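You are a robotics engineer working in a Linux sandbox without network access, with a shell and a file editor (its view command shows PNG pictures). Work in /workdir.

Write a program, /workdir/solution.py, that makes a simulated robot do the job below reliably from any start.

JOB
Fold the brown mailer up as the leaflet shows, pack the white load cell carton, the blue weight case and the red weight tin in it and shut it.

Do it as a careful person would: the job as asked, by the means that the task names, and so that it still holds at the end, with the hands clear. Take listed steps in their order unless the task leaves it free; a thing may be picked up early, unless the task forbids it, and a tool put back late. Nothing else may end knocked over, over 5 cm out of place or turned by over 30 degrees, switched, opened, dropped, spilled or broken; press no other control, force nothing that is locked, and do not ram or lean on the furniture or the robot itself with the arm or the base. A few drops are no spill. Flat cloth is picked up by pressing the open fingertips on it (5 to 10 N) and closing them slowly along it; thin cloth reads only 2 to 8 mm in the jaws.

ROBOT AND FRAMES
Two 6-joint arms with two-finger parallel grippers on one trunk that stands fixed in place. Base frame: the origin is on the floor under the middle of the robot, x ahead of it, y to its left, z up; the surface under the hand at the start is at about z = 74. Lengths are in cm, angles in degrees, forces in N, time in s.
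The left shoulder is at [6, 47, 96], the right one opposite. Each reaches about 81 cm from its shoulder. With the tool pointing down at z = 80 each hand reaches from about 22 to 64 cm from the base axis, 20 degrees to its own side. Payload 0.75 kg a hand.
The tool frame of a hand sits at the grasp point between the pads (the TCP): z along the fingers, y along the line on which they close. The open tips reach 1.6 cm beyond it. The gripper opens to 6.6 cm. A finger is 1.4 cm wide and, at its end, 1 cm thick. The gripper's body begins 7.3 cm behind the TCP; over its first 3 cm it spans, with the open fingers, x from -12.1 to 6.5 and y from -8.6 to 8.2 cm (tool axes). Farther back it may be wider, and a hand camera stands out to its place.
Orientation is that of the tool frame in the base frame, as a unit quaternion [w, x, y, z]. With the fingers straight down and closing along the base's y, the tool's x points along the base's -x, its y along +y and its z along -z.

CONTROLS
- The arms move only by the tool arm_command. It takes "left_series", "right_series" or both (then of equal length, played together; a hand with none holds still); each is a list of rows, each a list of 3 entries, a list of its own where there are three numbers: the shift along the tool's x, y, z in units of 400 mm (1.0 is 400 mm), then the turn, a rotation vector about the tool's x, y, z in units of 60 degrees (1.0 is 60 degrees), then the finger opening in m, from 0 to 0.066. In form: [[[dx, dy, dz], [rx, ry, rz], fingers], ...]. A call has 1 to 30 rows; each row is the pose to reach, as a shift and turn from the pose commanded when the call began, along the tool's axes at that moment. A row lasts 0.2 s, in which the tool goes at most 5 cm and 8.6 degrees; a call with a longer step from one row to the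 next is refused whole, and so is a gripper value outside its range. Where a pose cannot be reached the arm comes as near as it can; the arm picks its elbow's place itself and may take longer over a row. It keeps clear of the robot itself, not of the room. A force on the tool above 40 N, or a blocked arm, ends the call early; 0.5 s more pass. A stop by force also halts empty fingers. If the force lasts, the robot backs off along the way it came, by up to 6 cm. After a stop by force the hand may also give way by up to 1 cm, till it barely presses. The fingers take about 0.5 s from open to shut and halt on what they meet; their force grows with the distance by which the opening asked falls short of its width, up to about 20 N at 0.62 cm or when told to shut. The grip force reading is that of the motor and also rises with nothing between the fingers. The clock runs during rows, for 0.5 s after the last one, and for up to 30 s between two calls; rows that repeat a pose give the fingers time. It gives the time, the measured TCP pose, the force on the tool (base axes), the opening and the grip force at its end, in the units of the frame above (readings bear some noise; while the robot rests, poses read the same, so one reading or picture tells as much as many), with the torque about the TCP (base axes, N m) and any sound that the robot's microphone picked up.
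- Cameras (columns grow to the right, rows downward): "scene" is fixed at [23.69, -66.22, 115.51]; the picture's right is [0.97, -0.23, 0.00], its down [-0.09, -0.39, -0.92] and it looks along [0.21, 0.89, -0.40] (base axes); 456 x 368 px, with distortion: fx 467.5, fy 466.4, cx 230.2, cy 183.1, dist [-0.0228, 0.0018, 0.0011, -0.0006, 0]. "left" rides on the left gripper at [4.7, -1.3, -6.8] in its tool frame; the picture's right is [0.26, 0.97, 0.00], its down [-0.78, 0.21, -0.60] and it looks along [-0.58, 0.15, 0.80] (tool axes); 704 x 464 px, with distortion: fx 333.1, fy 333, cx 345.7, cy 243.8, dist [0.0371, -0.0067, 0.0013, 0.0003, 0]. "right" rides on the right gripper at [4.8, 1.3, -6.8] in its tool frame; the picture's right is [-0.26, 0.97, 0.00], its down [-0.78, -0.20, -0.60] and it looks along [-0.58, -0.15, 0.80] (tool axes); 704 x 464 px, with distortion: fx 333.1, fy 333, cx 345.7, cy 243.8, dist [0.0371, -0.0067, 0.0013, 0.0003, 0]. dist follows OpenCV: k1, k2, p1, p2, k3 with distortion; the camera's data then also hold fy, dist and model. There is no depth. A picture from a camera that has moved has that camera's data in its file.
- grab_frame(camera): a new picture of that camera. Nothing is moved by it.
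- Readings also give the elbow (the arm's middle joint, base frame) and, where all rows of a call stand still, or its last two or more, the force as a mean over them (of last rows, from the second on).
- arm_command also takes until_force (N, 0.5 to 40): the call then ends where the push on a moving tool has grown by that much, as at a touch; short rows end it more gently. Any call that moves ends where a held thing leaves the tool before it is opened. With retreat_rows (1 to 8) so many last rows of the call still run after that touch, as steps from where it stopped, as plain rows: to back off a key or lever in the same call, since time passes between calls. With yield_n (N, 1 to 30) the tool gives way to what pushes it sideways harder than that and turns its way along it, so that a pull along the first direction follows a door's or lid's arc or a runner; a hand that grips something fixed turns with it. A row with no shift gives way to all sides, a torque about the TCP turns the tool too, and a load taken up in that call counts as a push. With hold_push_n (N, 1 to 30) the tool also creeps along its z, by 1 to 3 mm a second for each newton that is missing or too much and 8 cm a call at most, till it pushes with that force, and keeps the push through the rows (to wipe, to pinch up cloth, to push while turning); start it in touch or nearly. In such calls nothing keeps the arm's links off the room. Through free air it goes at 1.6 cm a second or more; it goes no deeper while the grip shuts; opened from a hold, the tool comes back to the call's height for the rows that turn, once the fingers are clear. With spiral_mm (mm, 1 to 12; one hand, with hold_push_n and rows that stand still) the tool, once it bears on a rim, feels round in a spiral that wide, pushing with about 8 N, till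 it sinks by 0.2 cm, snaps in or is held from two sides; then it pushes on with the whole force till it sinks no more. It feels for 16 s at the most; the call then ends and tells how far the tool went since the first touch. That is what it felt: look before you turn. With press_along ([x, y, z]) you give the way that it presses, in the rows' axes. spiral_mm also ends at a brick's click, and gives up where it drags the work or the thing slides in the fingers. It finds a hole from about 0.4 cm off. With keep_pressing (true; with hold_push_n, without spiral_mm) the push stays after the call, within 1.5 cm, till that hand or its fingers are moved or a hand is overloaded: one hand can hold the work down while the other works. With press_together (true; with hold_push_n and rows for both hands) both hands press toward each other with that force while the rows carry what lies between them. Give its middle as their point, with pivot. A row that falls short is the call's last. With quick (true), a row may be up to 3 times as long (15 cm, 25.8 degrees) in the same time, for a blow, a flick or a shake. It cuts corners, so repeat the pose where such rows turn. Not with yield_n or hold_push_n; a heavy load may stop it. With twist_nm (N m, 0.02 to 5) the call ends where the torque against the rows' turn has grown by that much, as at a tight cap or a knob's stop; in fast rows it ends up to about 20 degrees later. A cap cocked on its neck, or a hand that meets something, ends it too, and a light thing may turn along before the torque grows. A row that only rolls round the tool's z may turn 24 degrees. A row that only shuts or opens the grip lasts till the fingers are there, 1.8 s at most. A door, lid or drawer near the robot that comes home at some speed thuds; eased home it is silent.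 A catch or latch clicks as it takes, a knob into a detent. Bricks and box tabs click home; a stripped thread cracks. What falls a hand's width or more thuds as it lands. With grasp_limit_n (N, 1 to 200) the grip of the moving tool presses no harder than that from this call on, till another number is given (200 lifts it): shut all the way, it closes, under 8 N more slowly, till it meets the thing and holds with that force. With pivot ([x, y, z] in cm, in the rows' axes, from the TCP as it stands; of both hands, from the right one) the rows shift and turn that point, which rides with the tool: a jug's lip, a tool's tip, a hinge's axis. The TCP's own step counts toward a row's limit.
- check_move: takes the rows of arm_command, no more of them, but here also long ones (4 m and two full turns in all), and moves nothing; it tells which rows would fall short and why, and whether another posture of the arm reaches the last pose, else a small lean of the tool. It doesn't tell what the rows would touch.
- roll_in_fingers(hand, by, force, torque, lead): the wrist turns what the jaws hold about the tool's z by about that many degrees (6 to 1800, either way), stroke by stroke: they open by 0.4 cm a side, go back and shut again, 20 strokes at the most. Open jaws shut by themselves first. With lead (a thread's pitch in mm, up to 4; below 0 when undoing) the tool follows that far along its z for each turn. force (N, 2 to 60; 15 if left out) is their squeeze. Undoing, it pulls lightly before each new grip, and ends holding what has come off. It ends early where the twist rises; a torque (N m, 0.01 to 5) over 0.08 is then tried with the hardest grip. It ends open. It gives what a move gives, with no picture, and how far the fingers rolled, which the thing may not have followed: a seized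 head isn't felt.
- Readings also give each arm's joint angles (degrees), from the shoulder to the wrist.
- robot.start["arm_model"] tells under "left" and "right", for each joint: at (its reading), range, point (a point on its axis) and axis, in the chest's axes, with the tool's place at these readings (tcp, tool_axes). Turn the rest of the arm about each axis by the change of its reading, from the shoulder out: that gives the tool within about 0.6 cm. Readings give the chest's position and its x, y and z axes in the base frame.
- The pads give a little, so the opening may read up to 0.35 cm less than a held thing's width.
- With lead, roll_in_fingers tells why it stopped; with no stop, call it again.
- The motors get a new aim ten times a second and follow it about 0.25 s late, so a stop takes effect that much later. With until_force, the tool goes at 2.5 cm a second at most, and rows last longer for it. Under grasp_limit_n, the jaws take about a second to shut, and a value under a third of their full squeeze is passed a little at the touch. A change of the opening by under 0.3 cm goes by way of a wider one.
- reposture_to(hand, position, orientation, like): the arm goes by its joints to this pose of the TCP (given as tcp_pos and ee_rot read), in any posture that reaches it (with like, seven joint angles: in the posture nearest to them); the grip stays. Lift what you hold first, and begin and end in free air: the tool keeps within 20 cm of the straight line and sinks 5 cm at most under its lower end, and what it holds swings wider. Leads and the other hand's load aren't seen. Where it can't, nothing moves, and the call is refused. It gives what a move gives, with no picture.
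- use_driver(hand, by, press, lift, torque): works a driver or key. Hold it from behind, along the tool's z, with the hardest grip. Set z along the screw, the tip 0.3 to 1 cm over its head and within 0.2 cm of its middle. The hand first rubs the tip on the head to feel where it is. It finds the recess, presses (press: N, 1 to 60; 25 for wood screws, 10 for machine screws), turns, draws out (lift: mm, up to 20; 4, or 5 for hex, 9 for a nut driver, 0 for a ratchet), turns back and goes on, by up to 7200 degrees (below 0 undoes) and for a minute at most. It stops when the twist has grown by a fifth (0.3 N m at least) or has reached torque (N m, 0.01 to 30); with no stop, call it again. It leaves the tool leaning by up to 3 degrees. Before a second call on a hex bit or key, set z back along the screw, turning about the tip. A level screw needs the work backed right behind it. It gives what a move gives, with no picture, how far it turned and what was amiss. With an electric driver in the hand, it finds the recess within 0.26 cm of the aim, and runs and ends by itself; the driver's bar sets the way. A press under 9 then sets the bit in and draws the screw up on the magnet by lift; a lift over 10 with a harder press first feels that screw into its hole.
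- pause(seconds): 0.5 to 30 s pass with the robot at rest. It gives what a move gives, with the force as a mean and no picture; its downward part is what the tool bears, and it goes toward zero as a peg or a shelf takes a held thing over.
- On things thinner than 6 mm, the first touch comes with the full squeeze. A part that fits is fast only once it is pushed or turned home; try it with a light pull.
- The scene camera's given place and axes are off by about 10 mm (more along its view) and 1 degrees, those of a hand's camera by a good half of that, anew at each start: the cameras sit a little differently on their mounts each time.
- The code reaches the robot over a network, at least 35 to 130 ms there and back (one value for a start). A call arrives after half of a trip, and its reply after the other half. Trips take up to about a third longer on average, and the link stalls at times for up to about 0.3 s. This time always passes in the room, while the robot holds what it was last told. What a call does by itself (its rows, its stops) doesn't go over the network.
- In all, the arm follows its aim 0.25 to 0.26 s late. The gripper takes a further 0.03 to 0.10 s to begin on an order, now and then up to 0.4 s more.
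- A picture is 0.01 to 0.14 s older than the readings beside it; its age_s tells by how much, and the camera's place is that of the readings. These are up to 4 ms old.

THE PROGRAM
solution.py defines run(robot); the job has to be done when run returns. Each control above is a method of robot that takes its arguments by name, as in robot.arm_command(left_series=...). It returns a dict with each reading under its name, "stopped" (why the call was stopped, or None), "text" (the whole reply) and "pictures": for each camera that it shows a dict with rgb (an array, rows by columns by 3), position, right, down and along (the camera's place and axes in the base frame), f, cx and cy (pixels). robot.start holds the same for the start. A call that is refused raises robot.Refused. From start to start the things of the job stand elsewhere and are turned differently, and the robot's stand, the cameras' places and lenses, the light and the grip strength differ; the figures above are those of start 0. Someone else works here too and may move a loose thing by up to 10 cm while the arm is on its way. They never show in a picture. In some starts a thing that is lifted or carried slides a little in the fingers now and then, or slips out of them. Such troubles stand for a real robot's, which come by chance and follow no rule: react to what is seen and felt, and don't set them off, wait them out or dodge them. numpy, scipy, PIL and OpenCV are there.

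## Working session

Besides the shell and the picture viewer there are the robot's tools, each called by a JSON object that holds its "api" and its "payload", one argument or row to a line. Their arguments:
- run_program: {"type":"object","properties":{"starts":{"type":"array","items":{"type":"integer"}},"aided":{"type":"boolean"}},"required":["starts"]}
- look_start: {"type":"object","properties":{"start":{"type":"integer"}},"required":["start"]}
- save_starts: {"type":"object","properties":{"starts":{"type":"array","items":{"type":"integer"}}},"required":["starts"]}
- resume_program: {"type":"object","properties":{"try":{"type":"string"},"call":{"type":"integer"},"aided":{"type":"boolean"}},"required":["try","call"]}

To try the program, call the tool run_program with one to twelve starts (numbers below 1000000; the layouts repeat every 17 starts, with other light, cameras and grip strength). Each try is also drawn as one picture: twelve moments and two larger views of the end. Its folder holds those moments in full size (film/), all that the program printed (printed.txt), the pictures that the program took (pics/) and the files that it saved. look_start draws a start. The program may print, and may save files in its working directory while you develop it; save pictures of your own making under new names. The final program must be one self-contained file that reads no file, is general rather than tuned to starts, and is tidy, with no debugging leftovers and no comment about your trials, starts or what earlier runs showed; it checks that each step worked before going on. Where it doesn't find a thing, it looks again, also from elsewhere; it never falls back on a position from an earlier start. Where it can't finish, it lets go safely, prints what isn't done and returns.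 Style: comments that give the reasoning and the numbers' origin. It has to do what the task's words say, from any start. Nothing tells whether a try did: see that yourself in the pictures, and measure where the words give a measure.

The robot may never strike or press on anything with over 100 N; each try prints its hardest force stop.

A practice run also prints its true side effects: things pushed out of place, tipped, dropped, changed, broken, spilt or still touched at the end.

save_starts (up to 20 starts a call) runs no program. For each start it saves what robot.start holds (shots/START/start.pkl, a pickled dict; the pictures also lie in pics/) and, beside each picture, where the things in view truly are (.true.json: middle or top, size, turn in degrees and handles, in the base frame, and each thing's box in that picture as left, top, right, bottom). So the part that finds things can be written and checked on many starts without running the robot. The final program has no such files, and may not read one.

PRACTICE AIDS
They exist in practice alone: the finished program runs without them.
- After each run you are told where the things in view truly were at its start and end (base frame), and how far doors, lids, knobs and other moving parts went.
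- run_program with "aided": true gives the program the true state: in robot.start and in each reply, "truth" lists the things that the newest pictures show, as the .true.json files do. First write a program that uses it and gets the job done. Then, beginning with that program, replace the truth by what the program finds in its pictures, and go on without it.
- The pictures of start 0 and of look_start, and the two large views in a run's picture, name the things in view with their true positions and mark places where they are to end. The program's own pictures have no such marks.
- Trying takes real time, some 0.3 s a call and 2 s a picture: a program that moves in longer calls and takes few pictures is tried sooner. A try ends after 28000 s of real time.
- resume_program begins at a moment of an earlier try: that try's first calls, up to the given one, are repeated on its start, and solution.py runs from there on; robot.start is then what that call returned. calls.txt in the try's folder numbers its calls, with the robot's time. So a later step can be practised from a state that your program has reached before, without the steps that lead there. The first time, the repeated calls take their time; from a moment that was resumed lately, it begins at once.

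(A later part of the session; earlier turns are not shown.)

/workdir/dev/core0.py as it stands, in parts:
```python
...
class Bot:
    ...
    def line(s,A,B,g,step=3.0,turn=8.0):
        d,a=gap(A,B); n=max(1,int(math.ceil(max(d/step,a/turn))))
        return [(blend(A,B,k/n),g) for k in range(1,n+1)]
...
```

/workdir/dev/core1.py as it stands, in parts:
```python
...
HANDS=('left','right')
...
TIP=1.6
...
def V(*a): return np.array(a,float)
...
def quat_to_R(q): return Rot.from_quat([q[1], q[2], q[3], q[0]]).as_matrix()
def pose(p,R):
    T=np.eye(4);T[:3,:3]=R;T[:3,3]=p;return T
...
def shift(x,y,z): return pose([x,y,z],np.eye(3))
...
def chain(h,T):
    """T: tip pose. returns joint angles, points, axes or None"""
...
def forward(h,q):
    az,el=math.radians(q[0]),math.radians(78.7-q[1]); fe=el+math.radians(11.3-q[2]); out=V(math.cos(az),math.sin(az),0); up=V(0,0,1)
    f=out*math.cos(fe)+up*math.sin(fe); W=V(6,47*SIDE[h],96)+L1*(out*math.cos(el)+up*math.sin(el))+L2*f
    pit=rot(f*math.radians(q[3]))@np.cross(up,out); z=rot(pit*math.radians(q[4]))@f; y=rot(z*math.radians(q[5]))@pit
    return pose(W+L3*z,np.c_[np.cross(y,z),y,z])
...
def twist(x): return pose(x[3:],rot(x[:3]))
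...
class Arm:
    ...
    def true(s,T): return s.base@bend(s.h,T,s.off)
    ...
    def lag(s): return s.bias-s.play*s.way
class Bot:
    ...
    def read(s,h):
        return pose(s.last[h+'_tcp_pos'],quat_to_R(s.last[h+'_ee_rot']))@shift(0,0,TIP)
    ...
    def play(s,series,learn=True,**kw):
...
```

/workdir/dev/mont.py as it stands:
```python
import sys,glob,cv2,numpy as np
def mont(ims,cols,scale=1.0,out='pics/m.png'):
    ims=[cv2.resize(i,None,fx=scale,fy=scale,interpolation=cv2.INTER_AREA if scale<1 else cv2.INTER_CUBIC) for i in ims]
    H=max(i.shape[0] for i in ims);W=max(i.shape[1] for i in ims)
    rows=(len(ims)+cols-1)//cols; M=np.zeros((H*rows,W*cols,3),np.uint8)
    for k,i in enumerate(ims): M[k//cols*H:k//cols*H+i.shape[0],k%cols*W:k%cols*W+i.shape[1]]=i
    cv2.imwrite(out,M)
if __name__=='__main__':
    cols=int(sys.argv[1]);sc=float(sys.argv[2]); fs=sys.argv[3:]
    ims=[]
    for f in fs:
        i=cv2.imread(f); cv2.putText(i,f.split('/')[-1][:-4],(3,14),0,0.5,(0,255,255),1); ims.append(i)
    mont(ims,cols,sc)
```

{"api": "run_program", "payload": {
  "starts": [3,10,6,14],
  "aided": true
}}

```text
start 3: the program ran to its end; ended at 164 s after 116 calls; force stops 0; side effects: none; picture: runs/045_start3/film.png
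truly, at the start (base frame, cm): brown mailer middle [48.9, 13.7, 74.1], turned 34.0 degrees; white load cell carton middle [55.8, -3.9, 74.8], turned -131.0 degrees; brown mailer inside top [48.6, 14.0, 74.3], turned 34.0 degrees; blue weight case middle [42.9, -12.8, 74.8], turned -116.0 degrees; red weight tin middle [50.7, -19.6, 74.8], turned 115.0 degrees; blue spacer middle [41.5, -29.0, 74.6], turned -86.0 degrees; bar load cell middle [34.0, -33.5, 76.5], turned -90.0 degrees; thumb nut middle [49.0, -29.0, 74.7], turned 0.0 degrees; brown mailer left back ear middle [35.1, 14.6, 74.1], turned to 0.0 degrees (shut 90.0, open 0.0); blue spacer middle [41.5, -37.5, 74.6], turned -95.0 degrees; brown mailer left lid wing middle [31.2, 22.4, 74.1], turned to 0.0 degrees (shut 90.0, open 0.0); brown mailer back wall middle [44.1, 20.8, 74.1], turned to -0.0 degrees (shut 90.0, open 0.0); brown mailer lid middle [39.5, 27.8, 74.1], turned to -0.0 degrees (shut 90.0, open 0.0); thumb nut middle [49.0, -37.0, 74.7], turned 0.0 degrees; brown mailer left front ear middle [44.4, 0.6, 74.1], turned to -0.0 degrees (shut 90.0, open 0.0); overload stop middle [56.5, -29.0, 74.6], turned -90.0 degrees
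truly, at the end (base frame, cm): brown mailer middle [48.9, 13.7, 74.1], turned 34.0 degrees; white load cell carton middle [55.8, -3.9, 74.8], turned -131.0 degrees; brown mailer inside top [48.6, 14.0, 74.3], turned 34.0 degrees; blue weight case middle [42.9, -12.8, 74.8], turned -116.0 degrees; red weight tin middle [50.7, -19.6, 74.8], turned 115.0 degrees; bar load cell middle [34.0, -33.5, 76.5], turned -90.0 degrees; brown mailer tuck flap middle [35.0, 34.5, 74.1], turned to -0.0 degrees (shut 90.0, open 0.0); blue spacer middle [41.5, -37.5, 74.6], turned -95.0 degrees; blue spacer middle [41.5, -29.0, 74.6], turned -86.0 degrees; brown mailer lid middle [39.5, 27.8, 74.1], turned to -0.0 degrees (shut 90.0, open 0.0); thumb nut middle [49.0, -37.0, 74.7], turned 0.0 degrees; brown mailer right lid wing middle [47.6, 33.3, 74.1], turned to 0.0 degrees (shut 90.0, open 0.0); brown mailer left lid wing middle [31.2, 22.4, 74.1], turned to 0.0 degrees (shut 90.0, open 0.0); balance base middle [41.5, -57.0, 76.8], turned -90.0 degrees; thumb nut middle [49.0, -29.0, 74.7], turned 0.0 degrees; brown mailer back wall middle [44.1, 20.8, 74.1], turned to -0.0 degrees (shut 90.0, open 0.0)
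truly, parts that move: brown mailer left back ear turns from 90 (shut) to 0 (open) degrees: 0 at the start, 0 to 0 on the way, 0 at the end; brown mailer left lid wing turns from 90 (shut) to 0 (open) degrees: 0 at the start, 0 to 0 on the way, 0 at the end; brown mailer back wall turns from 90 (shut) to 0 (open) degrees: -0 at the start, -0 to -0 on the way, -0 at the end; brown mailer lid turns from 90 (shut) to 0 (open) degrees: -0 at the start, -0 to -0 on the way, -0 at the end; brown mailer left front ear turns from 90 (shut) to 0 (open) degrees: -0 at the start, -0 to -0 on the way, -0 at the end; brown mailer tuck flap turns from 90 (shut) to 0 (open) degrees: -0 at the start, -0 to -0 on the way, -0 at the end; brown mailer left inner wall turns from 90 (shut) to 0 (open) degrees: 0 at the start, 0 to 0 on the way, 0 at the end; brown mailer right lid wing turns from 90 (shut) to 0 (open) degrees: 0 at the start, 0 to 0 on the way, 0 at the end

start 10: the program ran to its end; ended at 151 s after 116 calls; force stops 0; side effects: none; picture: runs/045_start10/film.png
truly, at the start (base frame, cm): brown mailer middle [39.3, 18.3, 74.1], turned -147.0 degrees; white load cell carton middle [56.7, -13.1, 74.8], turned -17.0 degrees; brown mailer inside top [39.5, 18.0, 74.3], turned -147.0 degrees; blue weight case middle [43.9, -14.2, 74.8], turned -169.0 degrees; red weight tin middle [35.3, -10.7, 74.8], turned -28.0 degrees; brown mailer right lid wing middle [40.4, -1.3, 74.1], turned to 0.0 degrees (shut 90.0, open 0.0); brown mailer left outer wall middle [49.2, 24.7, 74.1], turned to -0.0 degrees (shut 90.0, open 0.0); brown mailer left front ear middle [43.9, 31.4, 74.1], turned to -0.0 degrees (shut 90.0, open 0.0); brown mailer front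 wall middle [34.7, 25.5, 74.1], turned to 0.0 degrees (shut 90.0, open 0.0); brown mailer left wall top middle [51.9, 26.5, 74.1], turned to 0.0 degrees (shut 90.0, open 0.0); brown mailer left inner wall middle [54.5, 28.2, 74.1], turned to 0.0 degrees (shut 90.0, open 0.0); brown mailer left back ear middle [53.1, 17.3, 74.1], turned to 0.0 degrees (shut 90.0, open 0.0); brown mailer right back ear middle [34.7, 5.3, 74.1], turned to 0.0 degrees (shut 90.0, open 0.0); brown mailer back wall middle [44.0, 11.1, 74.1], turned to -0.0 degrees (shut 90.0, open 0.0); blue spacer middle [36.5, -29.0, 74.6], turned -86.0 degrees; brown mailer right front ear middle [25.5, 19.4, 74.1], turned to -0.0 degrees (shut 90.0, open 0.0)
truly, at the end (base frame, cm): brown mailer middle [39.3, 18.3, 74.1], turned -147.0 degrees; white load cell carton middle [56.7, -13.1, 74.8], turned -17.0 degrees; brown mailer inside top [39.5, 18.0, 74.3], turned -147.0 degrees; blue weight case middle [43.9, -14.2, 74.8], turned -169.0 degrees; red weight tin middle [35.3, -10.7, 74.8], turned -28.0 degrees; bar load cell middle [29.0, -33.5, 76.5], turned -90.0 degrees; blue spacer middle [36.5, -37.5, 74.6], turned -95.0 degrees; thumb nut middle [44.0, -37.0, 74.7], turned 0.0 degrees; blue spacer middle [36.5, -29.0, 74.6], turned -86.0 degrees; thumb nut middle [44.0, -29.0, 74.7], turned 0.0 degrees; brown mailer left front ear middle [43.9, 31.4, 74.1], turned to -0.0 degrees (shut 90.0, open 0.0); brown mailer front wall middle [34.7, 25.5, 74.1], turned to 0.0 degrees (shut 90.0, open 0.0); balance base middle [36.5, -57.0, 76.8], turned -90.0 degrees; pan pad middle [51.5, -41.5, 74.9], turned -90.0 degrees; bubble level middle [51.5, -35.5, 74.8], turned -90.0 degrees; pan pad middle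 [52.1, -46.5, 74.9], turned -90.0 degrees
truly, parts that move: brown mailer right lid wing turns from 90 (shut) to 0 (open) degrees: 0 at the start, 0 to 0 on the way, 0 at the end; brown mailer left outer wall turns from 90 (shut) to 0 (open) degrees: -0 at the start, -0 to -0 on the way, -0 at the end; brown mailer left front ear turns from 90 (shut) to 0 (open) degrees: -0 at the start, -0 to -0 on the way, -0 at the end; brown mailer front wall turns from 90 (shut) to 0 (open) degrees: 0 at the start, 0 to 0 on the way, 0 at the end; brown mailer left wall top turns from 90 (shut) to 0 (open) degrees: 0 at the start, 0 to 0 on the way, 0 at the end; brown mailer left inner wall turns from 90 (shut) to 0 (open) degrees: 0 at the start, 0 to 0 on the way, 0 at the end; brown mailer left back ear turns from 90 (shut) to 0 (open) degrees: 0 at the start, 0 to 0 on the way, 0 at the end; brown mailer right back ear turns from 90 (shut) to 0 (open) degrees: 0 at the start, 0 to 0 on the way, 0 at the end

start 6: the program ran to its end; ended at 77 s after 42 calls; force stops 0; side effects: none; picture: runs/045_start6/film.png
truly, at the start (base frame, cm): brown mailer middle [41.3, 27.8, 74.1], turned -99.0 degrees; white load cell carton middle [38.4, -5.5, 74.8], turned -169.0 degrees; brown mailer inside top [41.7, 27.7, 74.3], turned -99.0 degrees; blue weight case middle [56.5, -18.6, 74.8], turned -163.0 degrees; red weight tin middle [47.7, -8.2, 74.8], turned 42.0 degrees; blue spacer middle [41.5, -24.0, 74.6], turned -86.0 degrees; brown mailer right inner wall middle [38.6, 9.8, 74.1], turned to 0.0 degrees (shut 90.0, open 0.0); brown mailer front wall middle [32.9, 29.1, 74.1], turned to 0.0 degrees (shut 90.0, open 0.0); bar load cell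 middle [34.0, -28.5, 76.5], turned -90.0 degrees; brown mailer left front ear middle [34.6, 39.9, 74.1], turned to -0.0 degrees (shut 90.0, open 0.0); brown mailer right wall top middle [39.1, 13.0, 74.1], turned to 0.0 degrees (shut 90.0, open 0.0); brown mailer left outer wall middle [43.1, 39.4, 74.1], turned to -0.0 degrees (shut 90.0, open 0.0); brown mailer back wall middle [49.8, 26.5, 74.1], turned to -0.0 degrees (shut 90.0, open 0.0); thumb nut middle [49.0, -24.0, 74.7], turned 0.0 degrees; brown mailer right front ear middle [31.3, 18.2, 74.1], turned to -0.0 degrees (shut 90.0, open 0.0); brown mailer right outer wall middle [39.6, 16.2, 74.1], turned to -0.0 degrees (shut 90.0, open 0.0)
truly, at the end (base frame, cm): brown mailer middle [41.3, 27.8, 74.1], turned -99.0 degrees; white load cell carton middle [38.4, -5.5, 74.8], turned -169.0 degrees; brown mailer inside top [41.7, 27.7, 74.3], turned -99.0 degrees; blue weight case middle [56.5, -18.6, 74.8], turned -163.0 degrees; red weight tin middle [47.7, -8.2, 74.8], turned 42.0 degrees; brown mailer left front ear middle [34.6, 39.9, 74.1], turned to -0.0 degrees (shut 90.0, open 0.0); bar load cell middle [34.0, -28.5, 76.5], turned -90.0 degrees; blue spacer middle [41.5, -32.5, 74.6], turned -95.0 degrees; brown mailer front wall middle [32.9, 29.1, 74.1], turned to 0.0 degrees (shut 90.0, open 0.0); brown mailer left outer wall middle [43.1, 39.4, 74.1], turned to -0.0 degrees (shut 90.0, open 0.0); brown mailer left wall top middle [43.5, 42.6, 74.1], turned to 0.0 degrees (shut 90.0, open 0.0); balance base middle [41.5, -52.0, 76.8], turned -90.0 degrees; brown mailer left inner wall middle [44.0, 45.8, 74.1], turned to 0.0 degrees (shut 90.0, open 0.0); thumb nut middle [49.0, -32.0, 74.7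], turned 0.0 degrees; blue spacer middle [41.5, -24.0, 74.6], turned -86.0 degrees; brown mailer left back ear middle [51.3, 37.4, 74.1], turned to 0.0 degrees (shut 90.0, open 0.0)
truly, parts that move: brown mailer right inner wall turns from 90 (shut) to 0 (open) degrees: 0 at the start, 0 to 0 on the way, 0 at the end; brown mailer front wall turns from 90 (shut) to 0 (open) degrees: 0 at the start, 0 to 0 on the way, 0 at the end; brown mailer left front ear turns from 90 (shut) to 0 (open) degrees: -0 at the start, -0 to -0 on the way, -0 at the end; brown mailer right wall top turns from 90 (shut) to 0 (open) degrees: 0 at the start, 0 to 0 on the way, 0 at the end; brown mailer left outer wall turns from 90 (shut) to 0 (open) degrees: -0 at the start, -0 to -0 on the way, -0 at the end; brown mailer back wall turns from 90 (shut) to 0 (open) degrees: -0 at the start, -0 to -0 on the way, -0 at the end; brown mailer right front ear turns from 90 (shut) to 0 (open) degrees: -0 at the start, -0 to -0 on the way, -0 at the end; brown mailer right outer wall turns from 90 (shut) to 0 (open) degrees: -0 at the start, -0 to -0 on the way, -0 at the end

start 14: the program ran to its end; ended at 149 s after 117 calls; force stops 0; side effects: none; picture: runs/045_start14/film.png
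truly, at the start (base frame, cm): brown mailer middle [30.6, 17.7, 74.1], turned -86.0 degrees; white load cell carton middle [55.1, -3.9, 74.8], turned -58.0 degrees; brown mailer inside top [31.0, 17.7, 74.3], turned -86.0 degrees; blue weight case middle [28.2, -13.3, 74.8], turned 74.0 degrees; red weight tin middle [47.9, -16.9, 74.8], turned -40.0 degrees; brown mailer right inner wall middle [31.9, -0.5, 74.1], turned to 0.0 degrees (shut 90.0, open 0.0); blue spacer middle [36.5, -29.0, 74.6], turned -86.0 degrees; brown mailer right wall top middle [31.7, 2.7, 74.1], turned to 0.0 degrees (shut 90.0, open 0.0); thumb nut middle [44.0, -29.0, 74.7], turned 0.0 degrees; bar load cell middle [29.0, -33.5, 76.5], turned -90.0 degrees; brown mailer right outer wall middle [31.4, 5.9, 74.1], turned to -0.0 degrees (shut 90.0, open 0.0); brown mailer back wall middle [39.1, 18.3, 74.1], turned to -0.0 degrees (shut 90.0, open 0.0); brown mailer front wall middle [22.1, 17.0, 74.1], turned to -0.0 degrees (shut 90.0, open 0.0); brown mailer right front ear middle [23.0, 6.1, 74.1], turned to -0.0 degrees (shut 90.0, open 0.0); brown mailer right back ear middle [39.8, 7.3, 74.1], turned to 0.0 degrees (shut 90.0, open 0.0); blue spacer middle [36.5, -37.5, 74.6], turned -95.0 degrees
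truly, at the end (base frame, cm): brown mailer middle [30.6, 17.7, 74.1], turned -86.0 degrees; white load cell carton middle [55.1, -3.9, 74.8], turned -58.0 degrees; brown mailer inside top [31.0, 17.7, 74.3], turned -86.0 degrees; blue weight case middle [28.2, -13.3, 74.8], turned 74.0 degrees; red weight tin middle [47.9, -16.9, 74.8], turned -40.0 degrees; bar load cell middle [29.0, -33.5, 76.5], turned -90.0 degrees; blue spacer middle [36.5, -37.5, 74.6], turned -95.0 degrees; brown mailer left inner wall middle [29.2, 35.8, 74.1], turned to 0.0 degrees (shut 90.0, open 0.0); brown mailer left wall top middle [29.5, 32.6, 74.1], turned to 0.0 degrees (shut 90.0, open 0.0); thumb nut middle [44.0, -37.0, 74.7], turned 0.0 degrees; blue spacer middle [36.5, -29.0, 74.6], turned -86.0 degrees; brown mailer left outer wall middle [29.7, 29.4, 74.1], turned to -0.0 degrees (shut 90.0, open 0.0); brown mailer left back ear middle [38.1, 29.2, 74.1], turned to 0.0 degrees (shut 90.0, open 0.0); thumb nut middle [44.0, -29.0, 74.7], turned 0.0 degrees; brown mailer left front ear middle [21.4, 28.0, 74.1], turned to -0.0 degrees (shut 90.0, open 0.0); balance base middle [36.5, -57.0, 76.8], turned -90.0 degrees
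truly, parts that move: brown mailer right inner wall turns from 90 (shut) to 0 (open) degrees: 0 at the start, 0 to 0 on the way, 0 at the end; brown mailer right wall top turns from 90 (shut) to 0 (open) degrees: 0 at the start, 0 to 0 on the way, 0 at the end; brown mailer right outer wall turns from 90 (shut) to 0 (open) degrees: -0 at the start, -0 to -0 on the way, -0 at the end; brown mailer back wall turns from 90 (shut) to 0 (open) degrees: -0 at the start, -0 to -0 on the way, -0 at the end; brown mailer front wall turns from 90 (shut) to 0 (open) degrees: -0 at the start, -0 to -0 on the way, -0 at the end; brown mailer right front ear turns from 90 (shut) to 0 (open) degrees: -0 at the start, -0 to -0 on the way, -0 at the end; brown mailer right back ear turns from 90 (shut) to 0 (open) degrees: 0 at the start, 0 to 0 on the way, 0 at the end; brown mailer left inner wall turns from 90 (shut) to 0 (open) degrees: 0 at the start, 0 to 0 on the way, 0 at the end
```

```bash
ls /workdir/runs | tail -5
```

```text
044_start4
045_start10
045_start14
045_start3
045_start6
```

```bash
cd /workdir; cat > dev/lag.py <<'E'
exec(open('/workdir/dev/core1.py').read()); import pickle
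np.set_printoptions(suppress=True,linewidth=170,precision=2)
import matplotlib
E
python -c "import matplotlib" 2>&1; cat > dev/lag.py <<'E'
exec(open('/workdir/dev/core1.py').read()); import pickle
np.set_printoptions(suppress=True,linewidth=170,precision=2)
def grav(h,T):
    q,P,A,_=chain(h,T); z=T[:3,2]
    ms=[(0.8,(P[1]+P[2])/2,2),(0.75,(P[2]+P[3])/2,3),(0.85,P[4]+z*9.5-T[:3,0]*1.5,6)]
    tau=np.zeros(6)
    for m,c,upto in ms:
        for j in range(upto): tau[j]+=np.cross((c-P[j])/100,V(0,0,-9.81*m))@A[j]
    return tau
D={}
for s in(3,10,14):
    L=pickle.load(open(f'runs/045_start{s}/lag.pkl','rb'))
    for h in HANDS:
        rows=[]
        for hh,q,r in L:
            if hh!=h: continue
            T=pose(r[h+'_tcp_pos'],quat_to_R(r[h+'_ee_rot']))@shift(0,0,TIP); qr=chain(h,T)[0]; j=np.array(r[h+'_joint angles'])
            rows.append((q,qr,grav(h,T),j))
        D[s,h]=[np.array(x) for x in zip(*rows)]
q,qr,tau,j=D[3,'left']; print(j[:3]); print(qr[:3]); print(r['left_tcp_pos'],r['left_ee_rot'])
for k in D:
    q,qr,tau,j=D[k]; sg=np.sign(np.sum(np.diff(qr,axis=0)*np.diff(j[:,[0,1,3,4,5,6]],axis=0),0)); d=qr-j[:,[0,1,3,4,5,6]]*sg; print(k,sg,d.mean(0),d.std(0))
im=np.full((900,1500,3),255,np.uint8)
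for i,k in enumerate([(3,'left'),(10,'right'),(14,'left')]):
    q,qr,tau,j=D[k]; e=(qr-q)[1:]; dq=np.diff(q,axis=0); tau=tau[1:]
    for a in range(6):
        x0,y0=125+250*a,150+300*i; cv2.line(im,(x0-110,y0),(x0+110,y0),(0,0,0)); cv2.line(im,(x0,y0-130),(x0,y0+130),(0,0,0))
        for u in(-1,1): cv2.line(im,(x0-110,y0+80*u),(x0+110,y0+80*u),(200,200,200))
        sc=100/max(.01,abs(tau[:,a]).max())
        for t,ee,d in zip(tau[:,a],e[:,a],dq[:,a]): cv2.circle(im,(int(x0+t*sc) if a else int(x0+np.clip(d,-3,3)*30),int(y0-ee*80)),4 if abs(d)>3 else 2,(0,0,255) if d>0 else (255,0,0),-1)
cv2.imwrite('pics/m.png',im)
E
python dev/lag.py
```

```text
Traceback (most recent call last):
  File "<string>", line 1, in <module>
    import matplotlib
ModuleNotFoundError: No module named 'matplotlib'
[[ 15.1 -16.4   0.  111.9   0.5  84.6  -4.9]
 [  1.5  13.6   0.  122.1  77.   57.2  43.6]
 [  1.1  13.7   0.  122.1  77.7  57.1  43.8]]
[[-15.08 -16.5  112.03  -0.47  84.54   5.  ]
 [ -1.57  13.49 122.17 -76.99  57.04 -43.67]
 [ -1.13  13.57 122.25 -77.73  57.02 -43.82]]
[31.84, 39.93, 103.59] [0.0, 0.173, 0.985, -0.005]
(3, 'left') [-1.  1.  1. -1.  1. -1.] [ 0.01 -0.08  0.07 -0.03 -0.02 -0.01] [0.04 0.05 0.06 0.08 0.07 0.1 ]
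(3, 'right') [1. 1. 1. 1. 1. 1.] [ 0.01 -0.05  0.05 -0.04 -0.    0.07] [0.03 0.06 0.11 0.14 0.1  0.15]
(10, 'left') [-1.  1.  1. -1.  1. -1.] [-0.01 -0.08  0.08 -0.03 -0.   -0.06] [0.03 0.07 0.1  0.06 0.09 0.06]
(10, 'right') [1. 1. 1. 1. 1. 1.] [-0.   -0.06  0.04 -0.04  0.01  0.08] [0.04 0.06 0.09 0.1  0.09 0.11]
(14, 'left') [-1.  1.  1. -1.  1. -1.] [-0.   -0.08  0.07  0.02 -0.01 -0.07] [0.04 0.06 0.07 0.05 0.08 0.06]
(14, 'right') [1. 1. 1. 1. 1. 1.] [-0.   -0.06  0.05  0.03  0.02  0.02] [0.03 0.06 0.08 0.09 0.09 0.09]
```

View /workdir/pics/m.png

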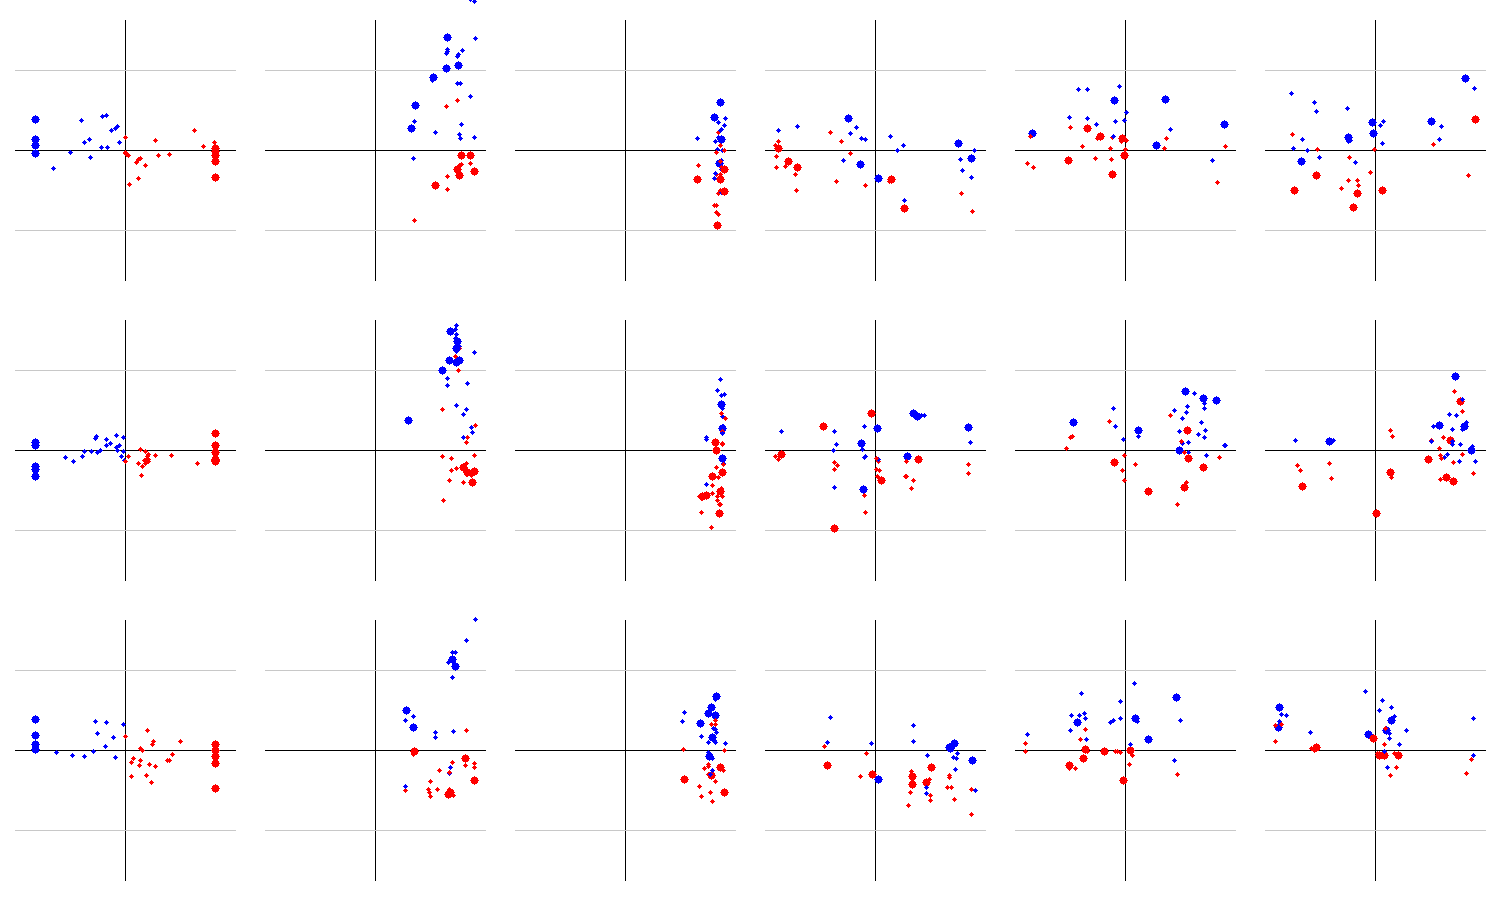

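```bash
cd /workdir; cat >> dev/lag.py <<'E'
from scipy.optimize import least_squares
im=np.full((900,1500,3),255,np.uint8); P={}
for i,k in enumerate(D):
    q,qr,tau,j=D[k]; h=k[1]; Tc=[forward(h,x) for x in q]
    G=np.stack([np.array([chain(h,shift(32,0,100)@twist(np.eye(6)[a]*1e-3)@shift(-32,0,-100)@T)[0] for T in Tc])-q for a in range(6)],-1)/1e-3
    def model(x):
        qc=q+G@x[:6]; play=x[6:12]+x[12:18]*abs(tau); sag=x[18:24]*tau; out=[]; p=qr[0].copy()
        for t in range(1,len(q)):
            p=np.clip(qr[t-1],qc[t]+sag[t]-play[t],qc[t]+sag[t]+play[t]); out.append(qr[t]-p)
        return np.array(out),qc
    r=least_squares(lambda x:np.r_[model(x)[0].ravel()/.1,x[12:]/.5],np.r_[np.zeros(6),[.2]*6,np.zeros(12)],loss='soft_l1'); x=r.x; res,qc=model(x)
    print(k,'E',np.degrees(x[:3]),x[3:6],'play',x[6:12],x[12:18],'\n     sag',x[18:24],'rms',res.std(0))
    if i<3:
      e=(qr-qc)[1:]; dq=np.diff(q,axis=0); tau=tau[1:]
      for a in range(6):
        x0,y0=125+250*a,150+300*i; cv2.line(im,(x0-110,y0),(x0+110,y0),(0,0,0)); cv2.line(im,(x0,y0-130),(x0,y0+130),(0,0,0))
        for u in(-1,1): cv2.line(im,(x0-110,y0+80*u),(x0+110,y0+80*u),(200,200,200))
        sc=100/max(.01,abs(tau[:,a]).max())
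        for t,ee,d in zip(tau[:,a],e[:,a],dq[:,a]): cv2.circle(im,(int(x0+t*sc) if a else int(x0+np.clip(d,-3,3)*30),int(y0-ee*80)),4 if abs(d)>3 else 2,(0,0,255) if d>0 else (255,0,0),-1)
cv2.imwrite('pics/m.png',im); print(abs(tau).max(0))
E
python dev/lag.py | tail -13
```

```text
(3, 'left') E [-0.69 -0.74  0.09] [ 0.1  -0.07  0.89] play [0.11 0.39 0.45 0.22 0.17 0.26] [ 0.    0.06 -0.02  0.05  0.3  -0.03] 
     sag [0.   0.17 0.09 0.4  0.35 0.91] rms [0.15 0.14 0.23 0.18 0.19 0.26]
(3, 'right') E [ 0.95 -0.89 -0.  ] [0.08 0.07 1.02] play [ 0.08 -0.15  1.59  0.13  0.24  0.16] [ 0.    0.14 -0.28  0.18 -0.26 -0.15] 
     sag [0.   0.16 0.14 0.71 0.77 0.14] rms [0.11 0.16 0.29 0.27 0.24 0.36]
(10, 'left') E [-0.53 -1.02 -0.01] [ 0.03 -0.05  0.81] play [0.07 0.19 1.24 0.18 0.37 0.24] [ 0.    0.09 -0.25  0.38 -0.61 -0.29] 
     sag [ 0.    0.18  0.06  0.53 -0.13 -0.16] rms [0.11 0.16 0.27 0.12 0.22 0.15]
(10, 'right') E [ 0.78 -0.51 -0.05] [0.1  0.09 0.81] play [0.07 0.01 1.35 0.19 0.27 0.2 ] [-0.    0.11 -0.21  0.04 -0.09 -0.02] 
     sag [ 0.    0.13  0.17  0.45 -0.38  0.29] rms [0.1  0.13 0.23 0.19 0.24 0.21]
(14, 'left') E [-0.65 -0.5  -0.04] [ 0.04 -0.09  0.75] play [0.11 0.21 0.37 0.14 0.22 0.15] [ 0.    0.09 -0.01  0.25  0.08 -0.07] 
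     sag [0.   0.13 0.11 0.39 0.29 0.01] rms [0.11 0.11 0.19 0.16 0.16 0.15]
(14, 'right') E [ 0.83 -0.61 -0.04] [0.06 0.04 0.98] play [0.08 0.44 1.02 0.17 0.17 0.19] [-0.    0.05 -0.17  0.25  0.02  0.04] 
     sag [ 0.    0.17  0.09  0.53  0.5  -0.24] rms [0.12 0.1  0.2  0.14 0.19 0.18]
[0.   9.42 3.95 0.36 0.52 0.08]
```

View /workdir/pics/m.png

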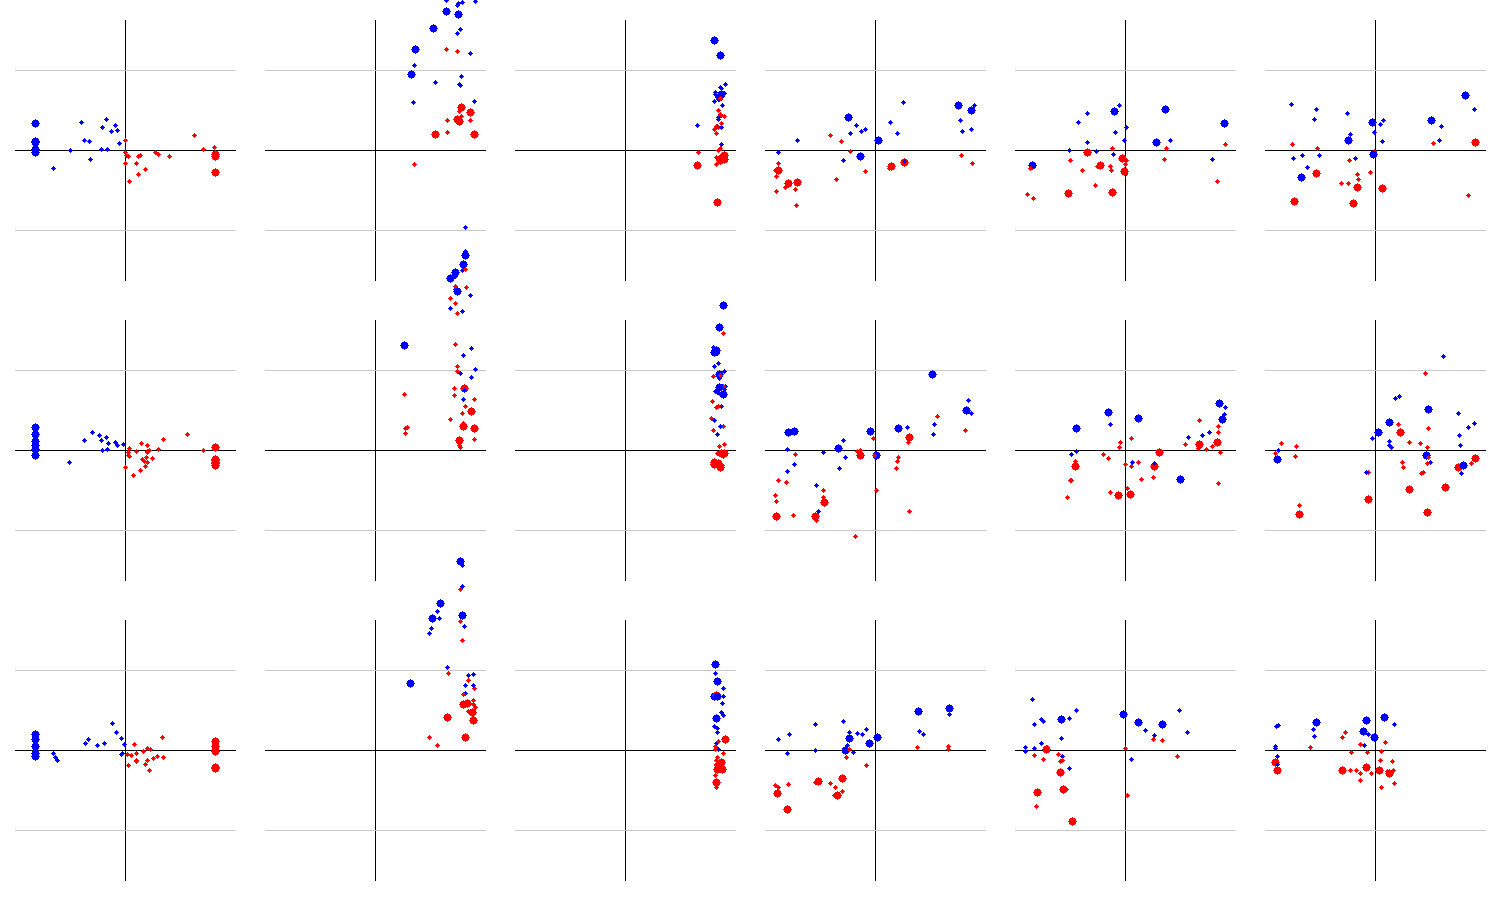

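```bash
cd /workdir
python dev/mont.py 4 0.5 $(ls runs/045_start3/pics/*left.png | sed -n '1p;3p;5p;7p') $(ls runs/045_start10/pics/*right.png | sed -n '1p;3p;6p;12p') $(ls runs/045_start14/pics/*left.png | sed -n '2p;4p;6p;9p') $(ls runs/045_start14/pics/*right.png | sed -n '2p;4p;11p;13p')
python - <<'E'
import json,math
for s in range(17):
    o={}
    for c in('scene','left','right'):
        try: T=json.load(open(f'/workdir/shots/{s}/pics/000_{c}.true.json'))
        except Exception as e: continue
        for t in (T if isinstance(T,list) else T.get('things',T.get('truth'))): o[t['name']]=t
    print(s,' | '.join(f"{n.split()[0]} {o[n]['centre'][0]:.0f},{o[n]['centre'][1]:.0f} {o[n]['yaw']+(90 if n=='brown mailer' else 0):.0f} r{math.hypot(o[n]['centre'][0]-6,o[n]['centre'][1]+47):.0f}" if n in o else '?' for n in('brown mailer','white load cell carton','blue weight case','red weight tin')))
E
```

```text
0 brown 38,18 -9 r73 | white 43,-12 -72 r51 | blue 31,-11 151 r44 | red 55,-19 167 r56
1 brown 32,26 15 r77 | white 30,-4 -142 r49 | blue 41,-6 138 r54 | red 46,6 113 r66
2 brown 36,31 -15 r83 | white 57,8 -110 r75 | blue 29,-9 27 r44 | red 44,-1 -45 r59
3 brown 49,14 124 r74 | white 56,-4 -131 r66 | blue 43,-13 -116 r50 | red 51,-20 115 r52
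4 brown 35,8 13 r62 | white 53,-9 161 r60 | blue 62,-9 97 r68 | red 54,-17 -71 r57
5 brown 38,24 -20 r78 | white 47,-15 141 r52 | blue 48,-4 142 r60 | red 60,-2 -97 r70
6 brown 41,28 -9 r83 | white 38,-6 -169 r53 | blue 56,-19 -163 r58 | red 48,-8 42 r57
7 brown 35,13 17 r67 | white 53,-12 -56 r59 | blue 42,-14 -100 r50 | red 32,-16 47 r41
8 brown 36,15 0 r69 | white 52,-7 78 r61 | blue 38,-11 -64 r48 | red 53,-17 -48 r56
9 brown 38,19 14 r73 | white 57,-9 -165 r63 | blue 31,-9 108 r46 | red 48,-21 -133 r50
10 brown 39,18 -57 r73 | white 57,-13 -17 r61 | blue 44,-14 -169 r50 | red 35,-11 -28 r47
11 brown 33,29 24 r81 | white 33,1 22 r55 | blue 56,11 -21 r76 | red 43,-11 70 r52
12 brown 35,33 -32 r85 | white 47,-10 36 r56 | blue 29,-9 147 r44 | red 37,1 -141 r57
13 brown 32,16 10 r68 | white 53,-16 -30 r56 | blue 36,-15 76 r43 | red 42,-8 23 r54
14 brown 31,18 4 r69 | white 55,-4 -58 r65 | blue 28,-13 74 r40 | red 48,-17 -40 r52
15 brown 33,20 31 r72 | white 45,-20 -95 r47 | blue 36,-13 -155 r45 | red 28,-16 178 r38
16 brown 37,21 21 r75 | white 59,-11 112 r64 | blue 34,-9 -28 r48 | red 42,-18 -76 r47
```

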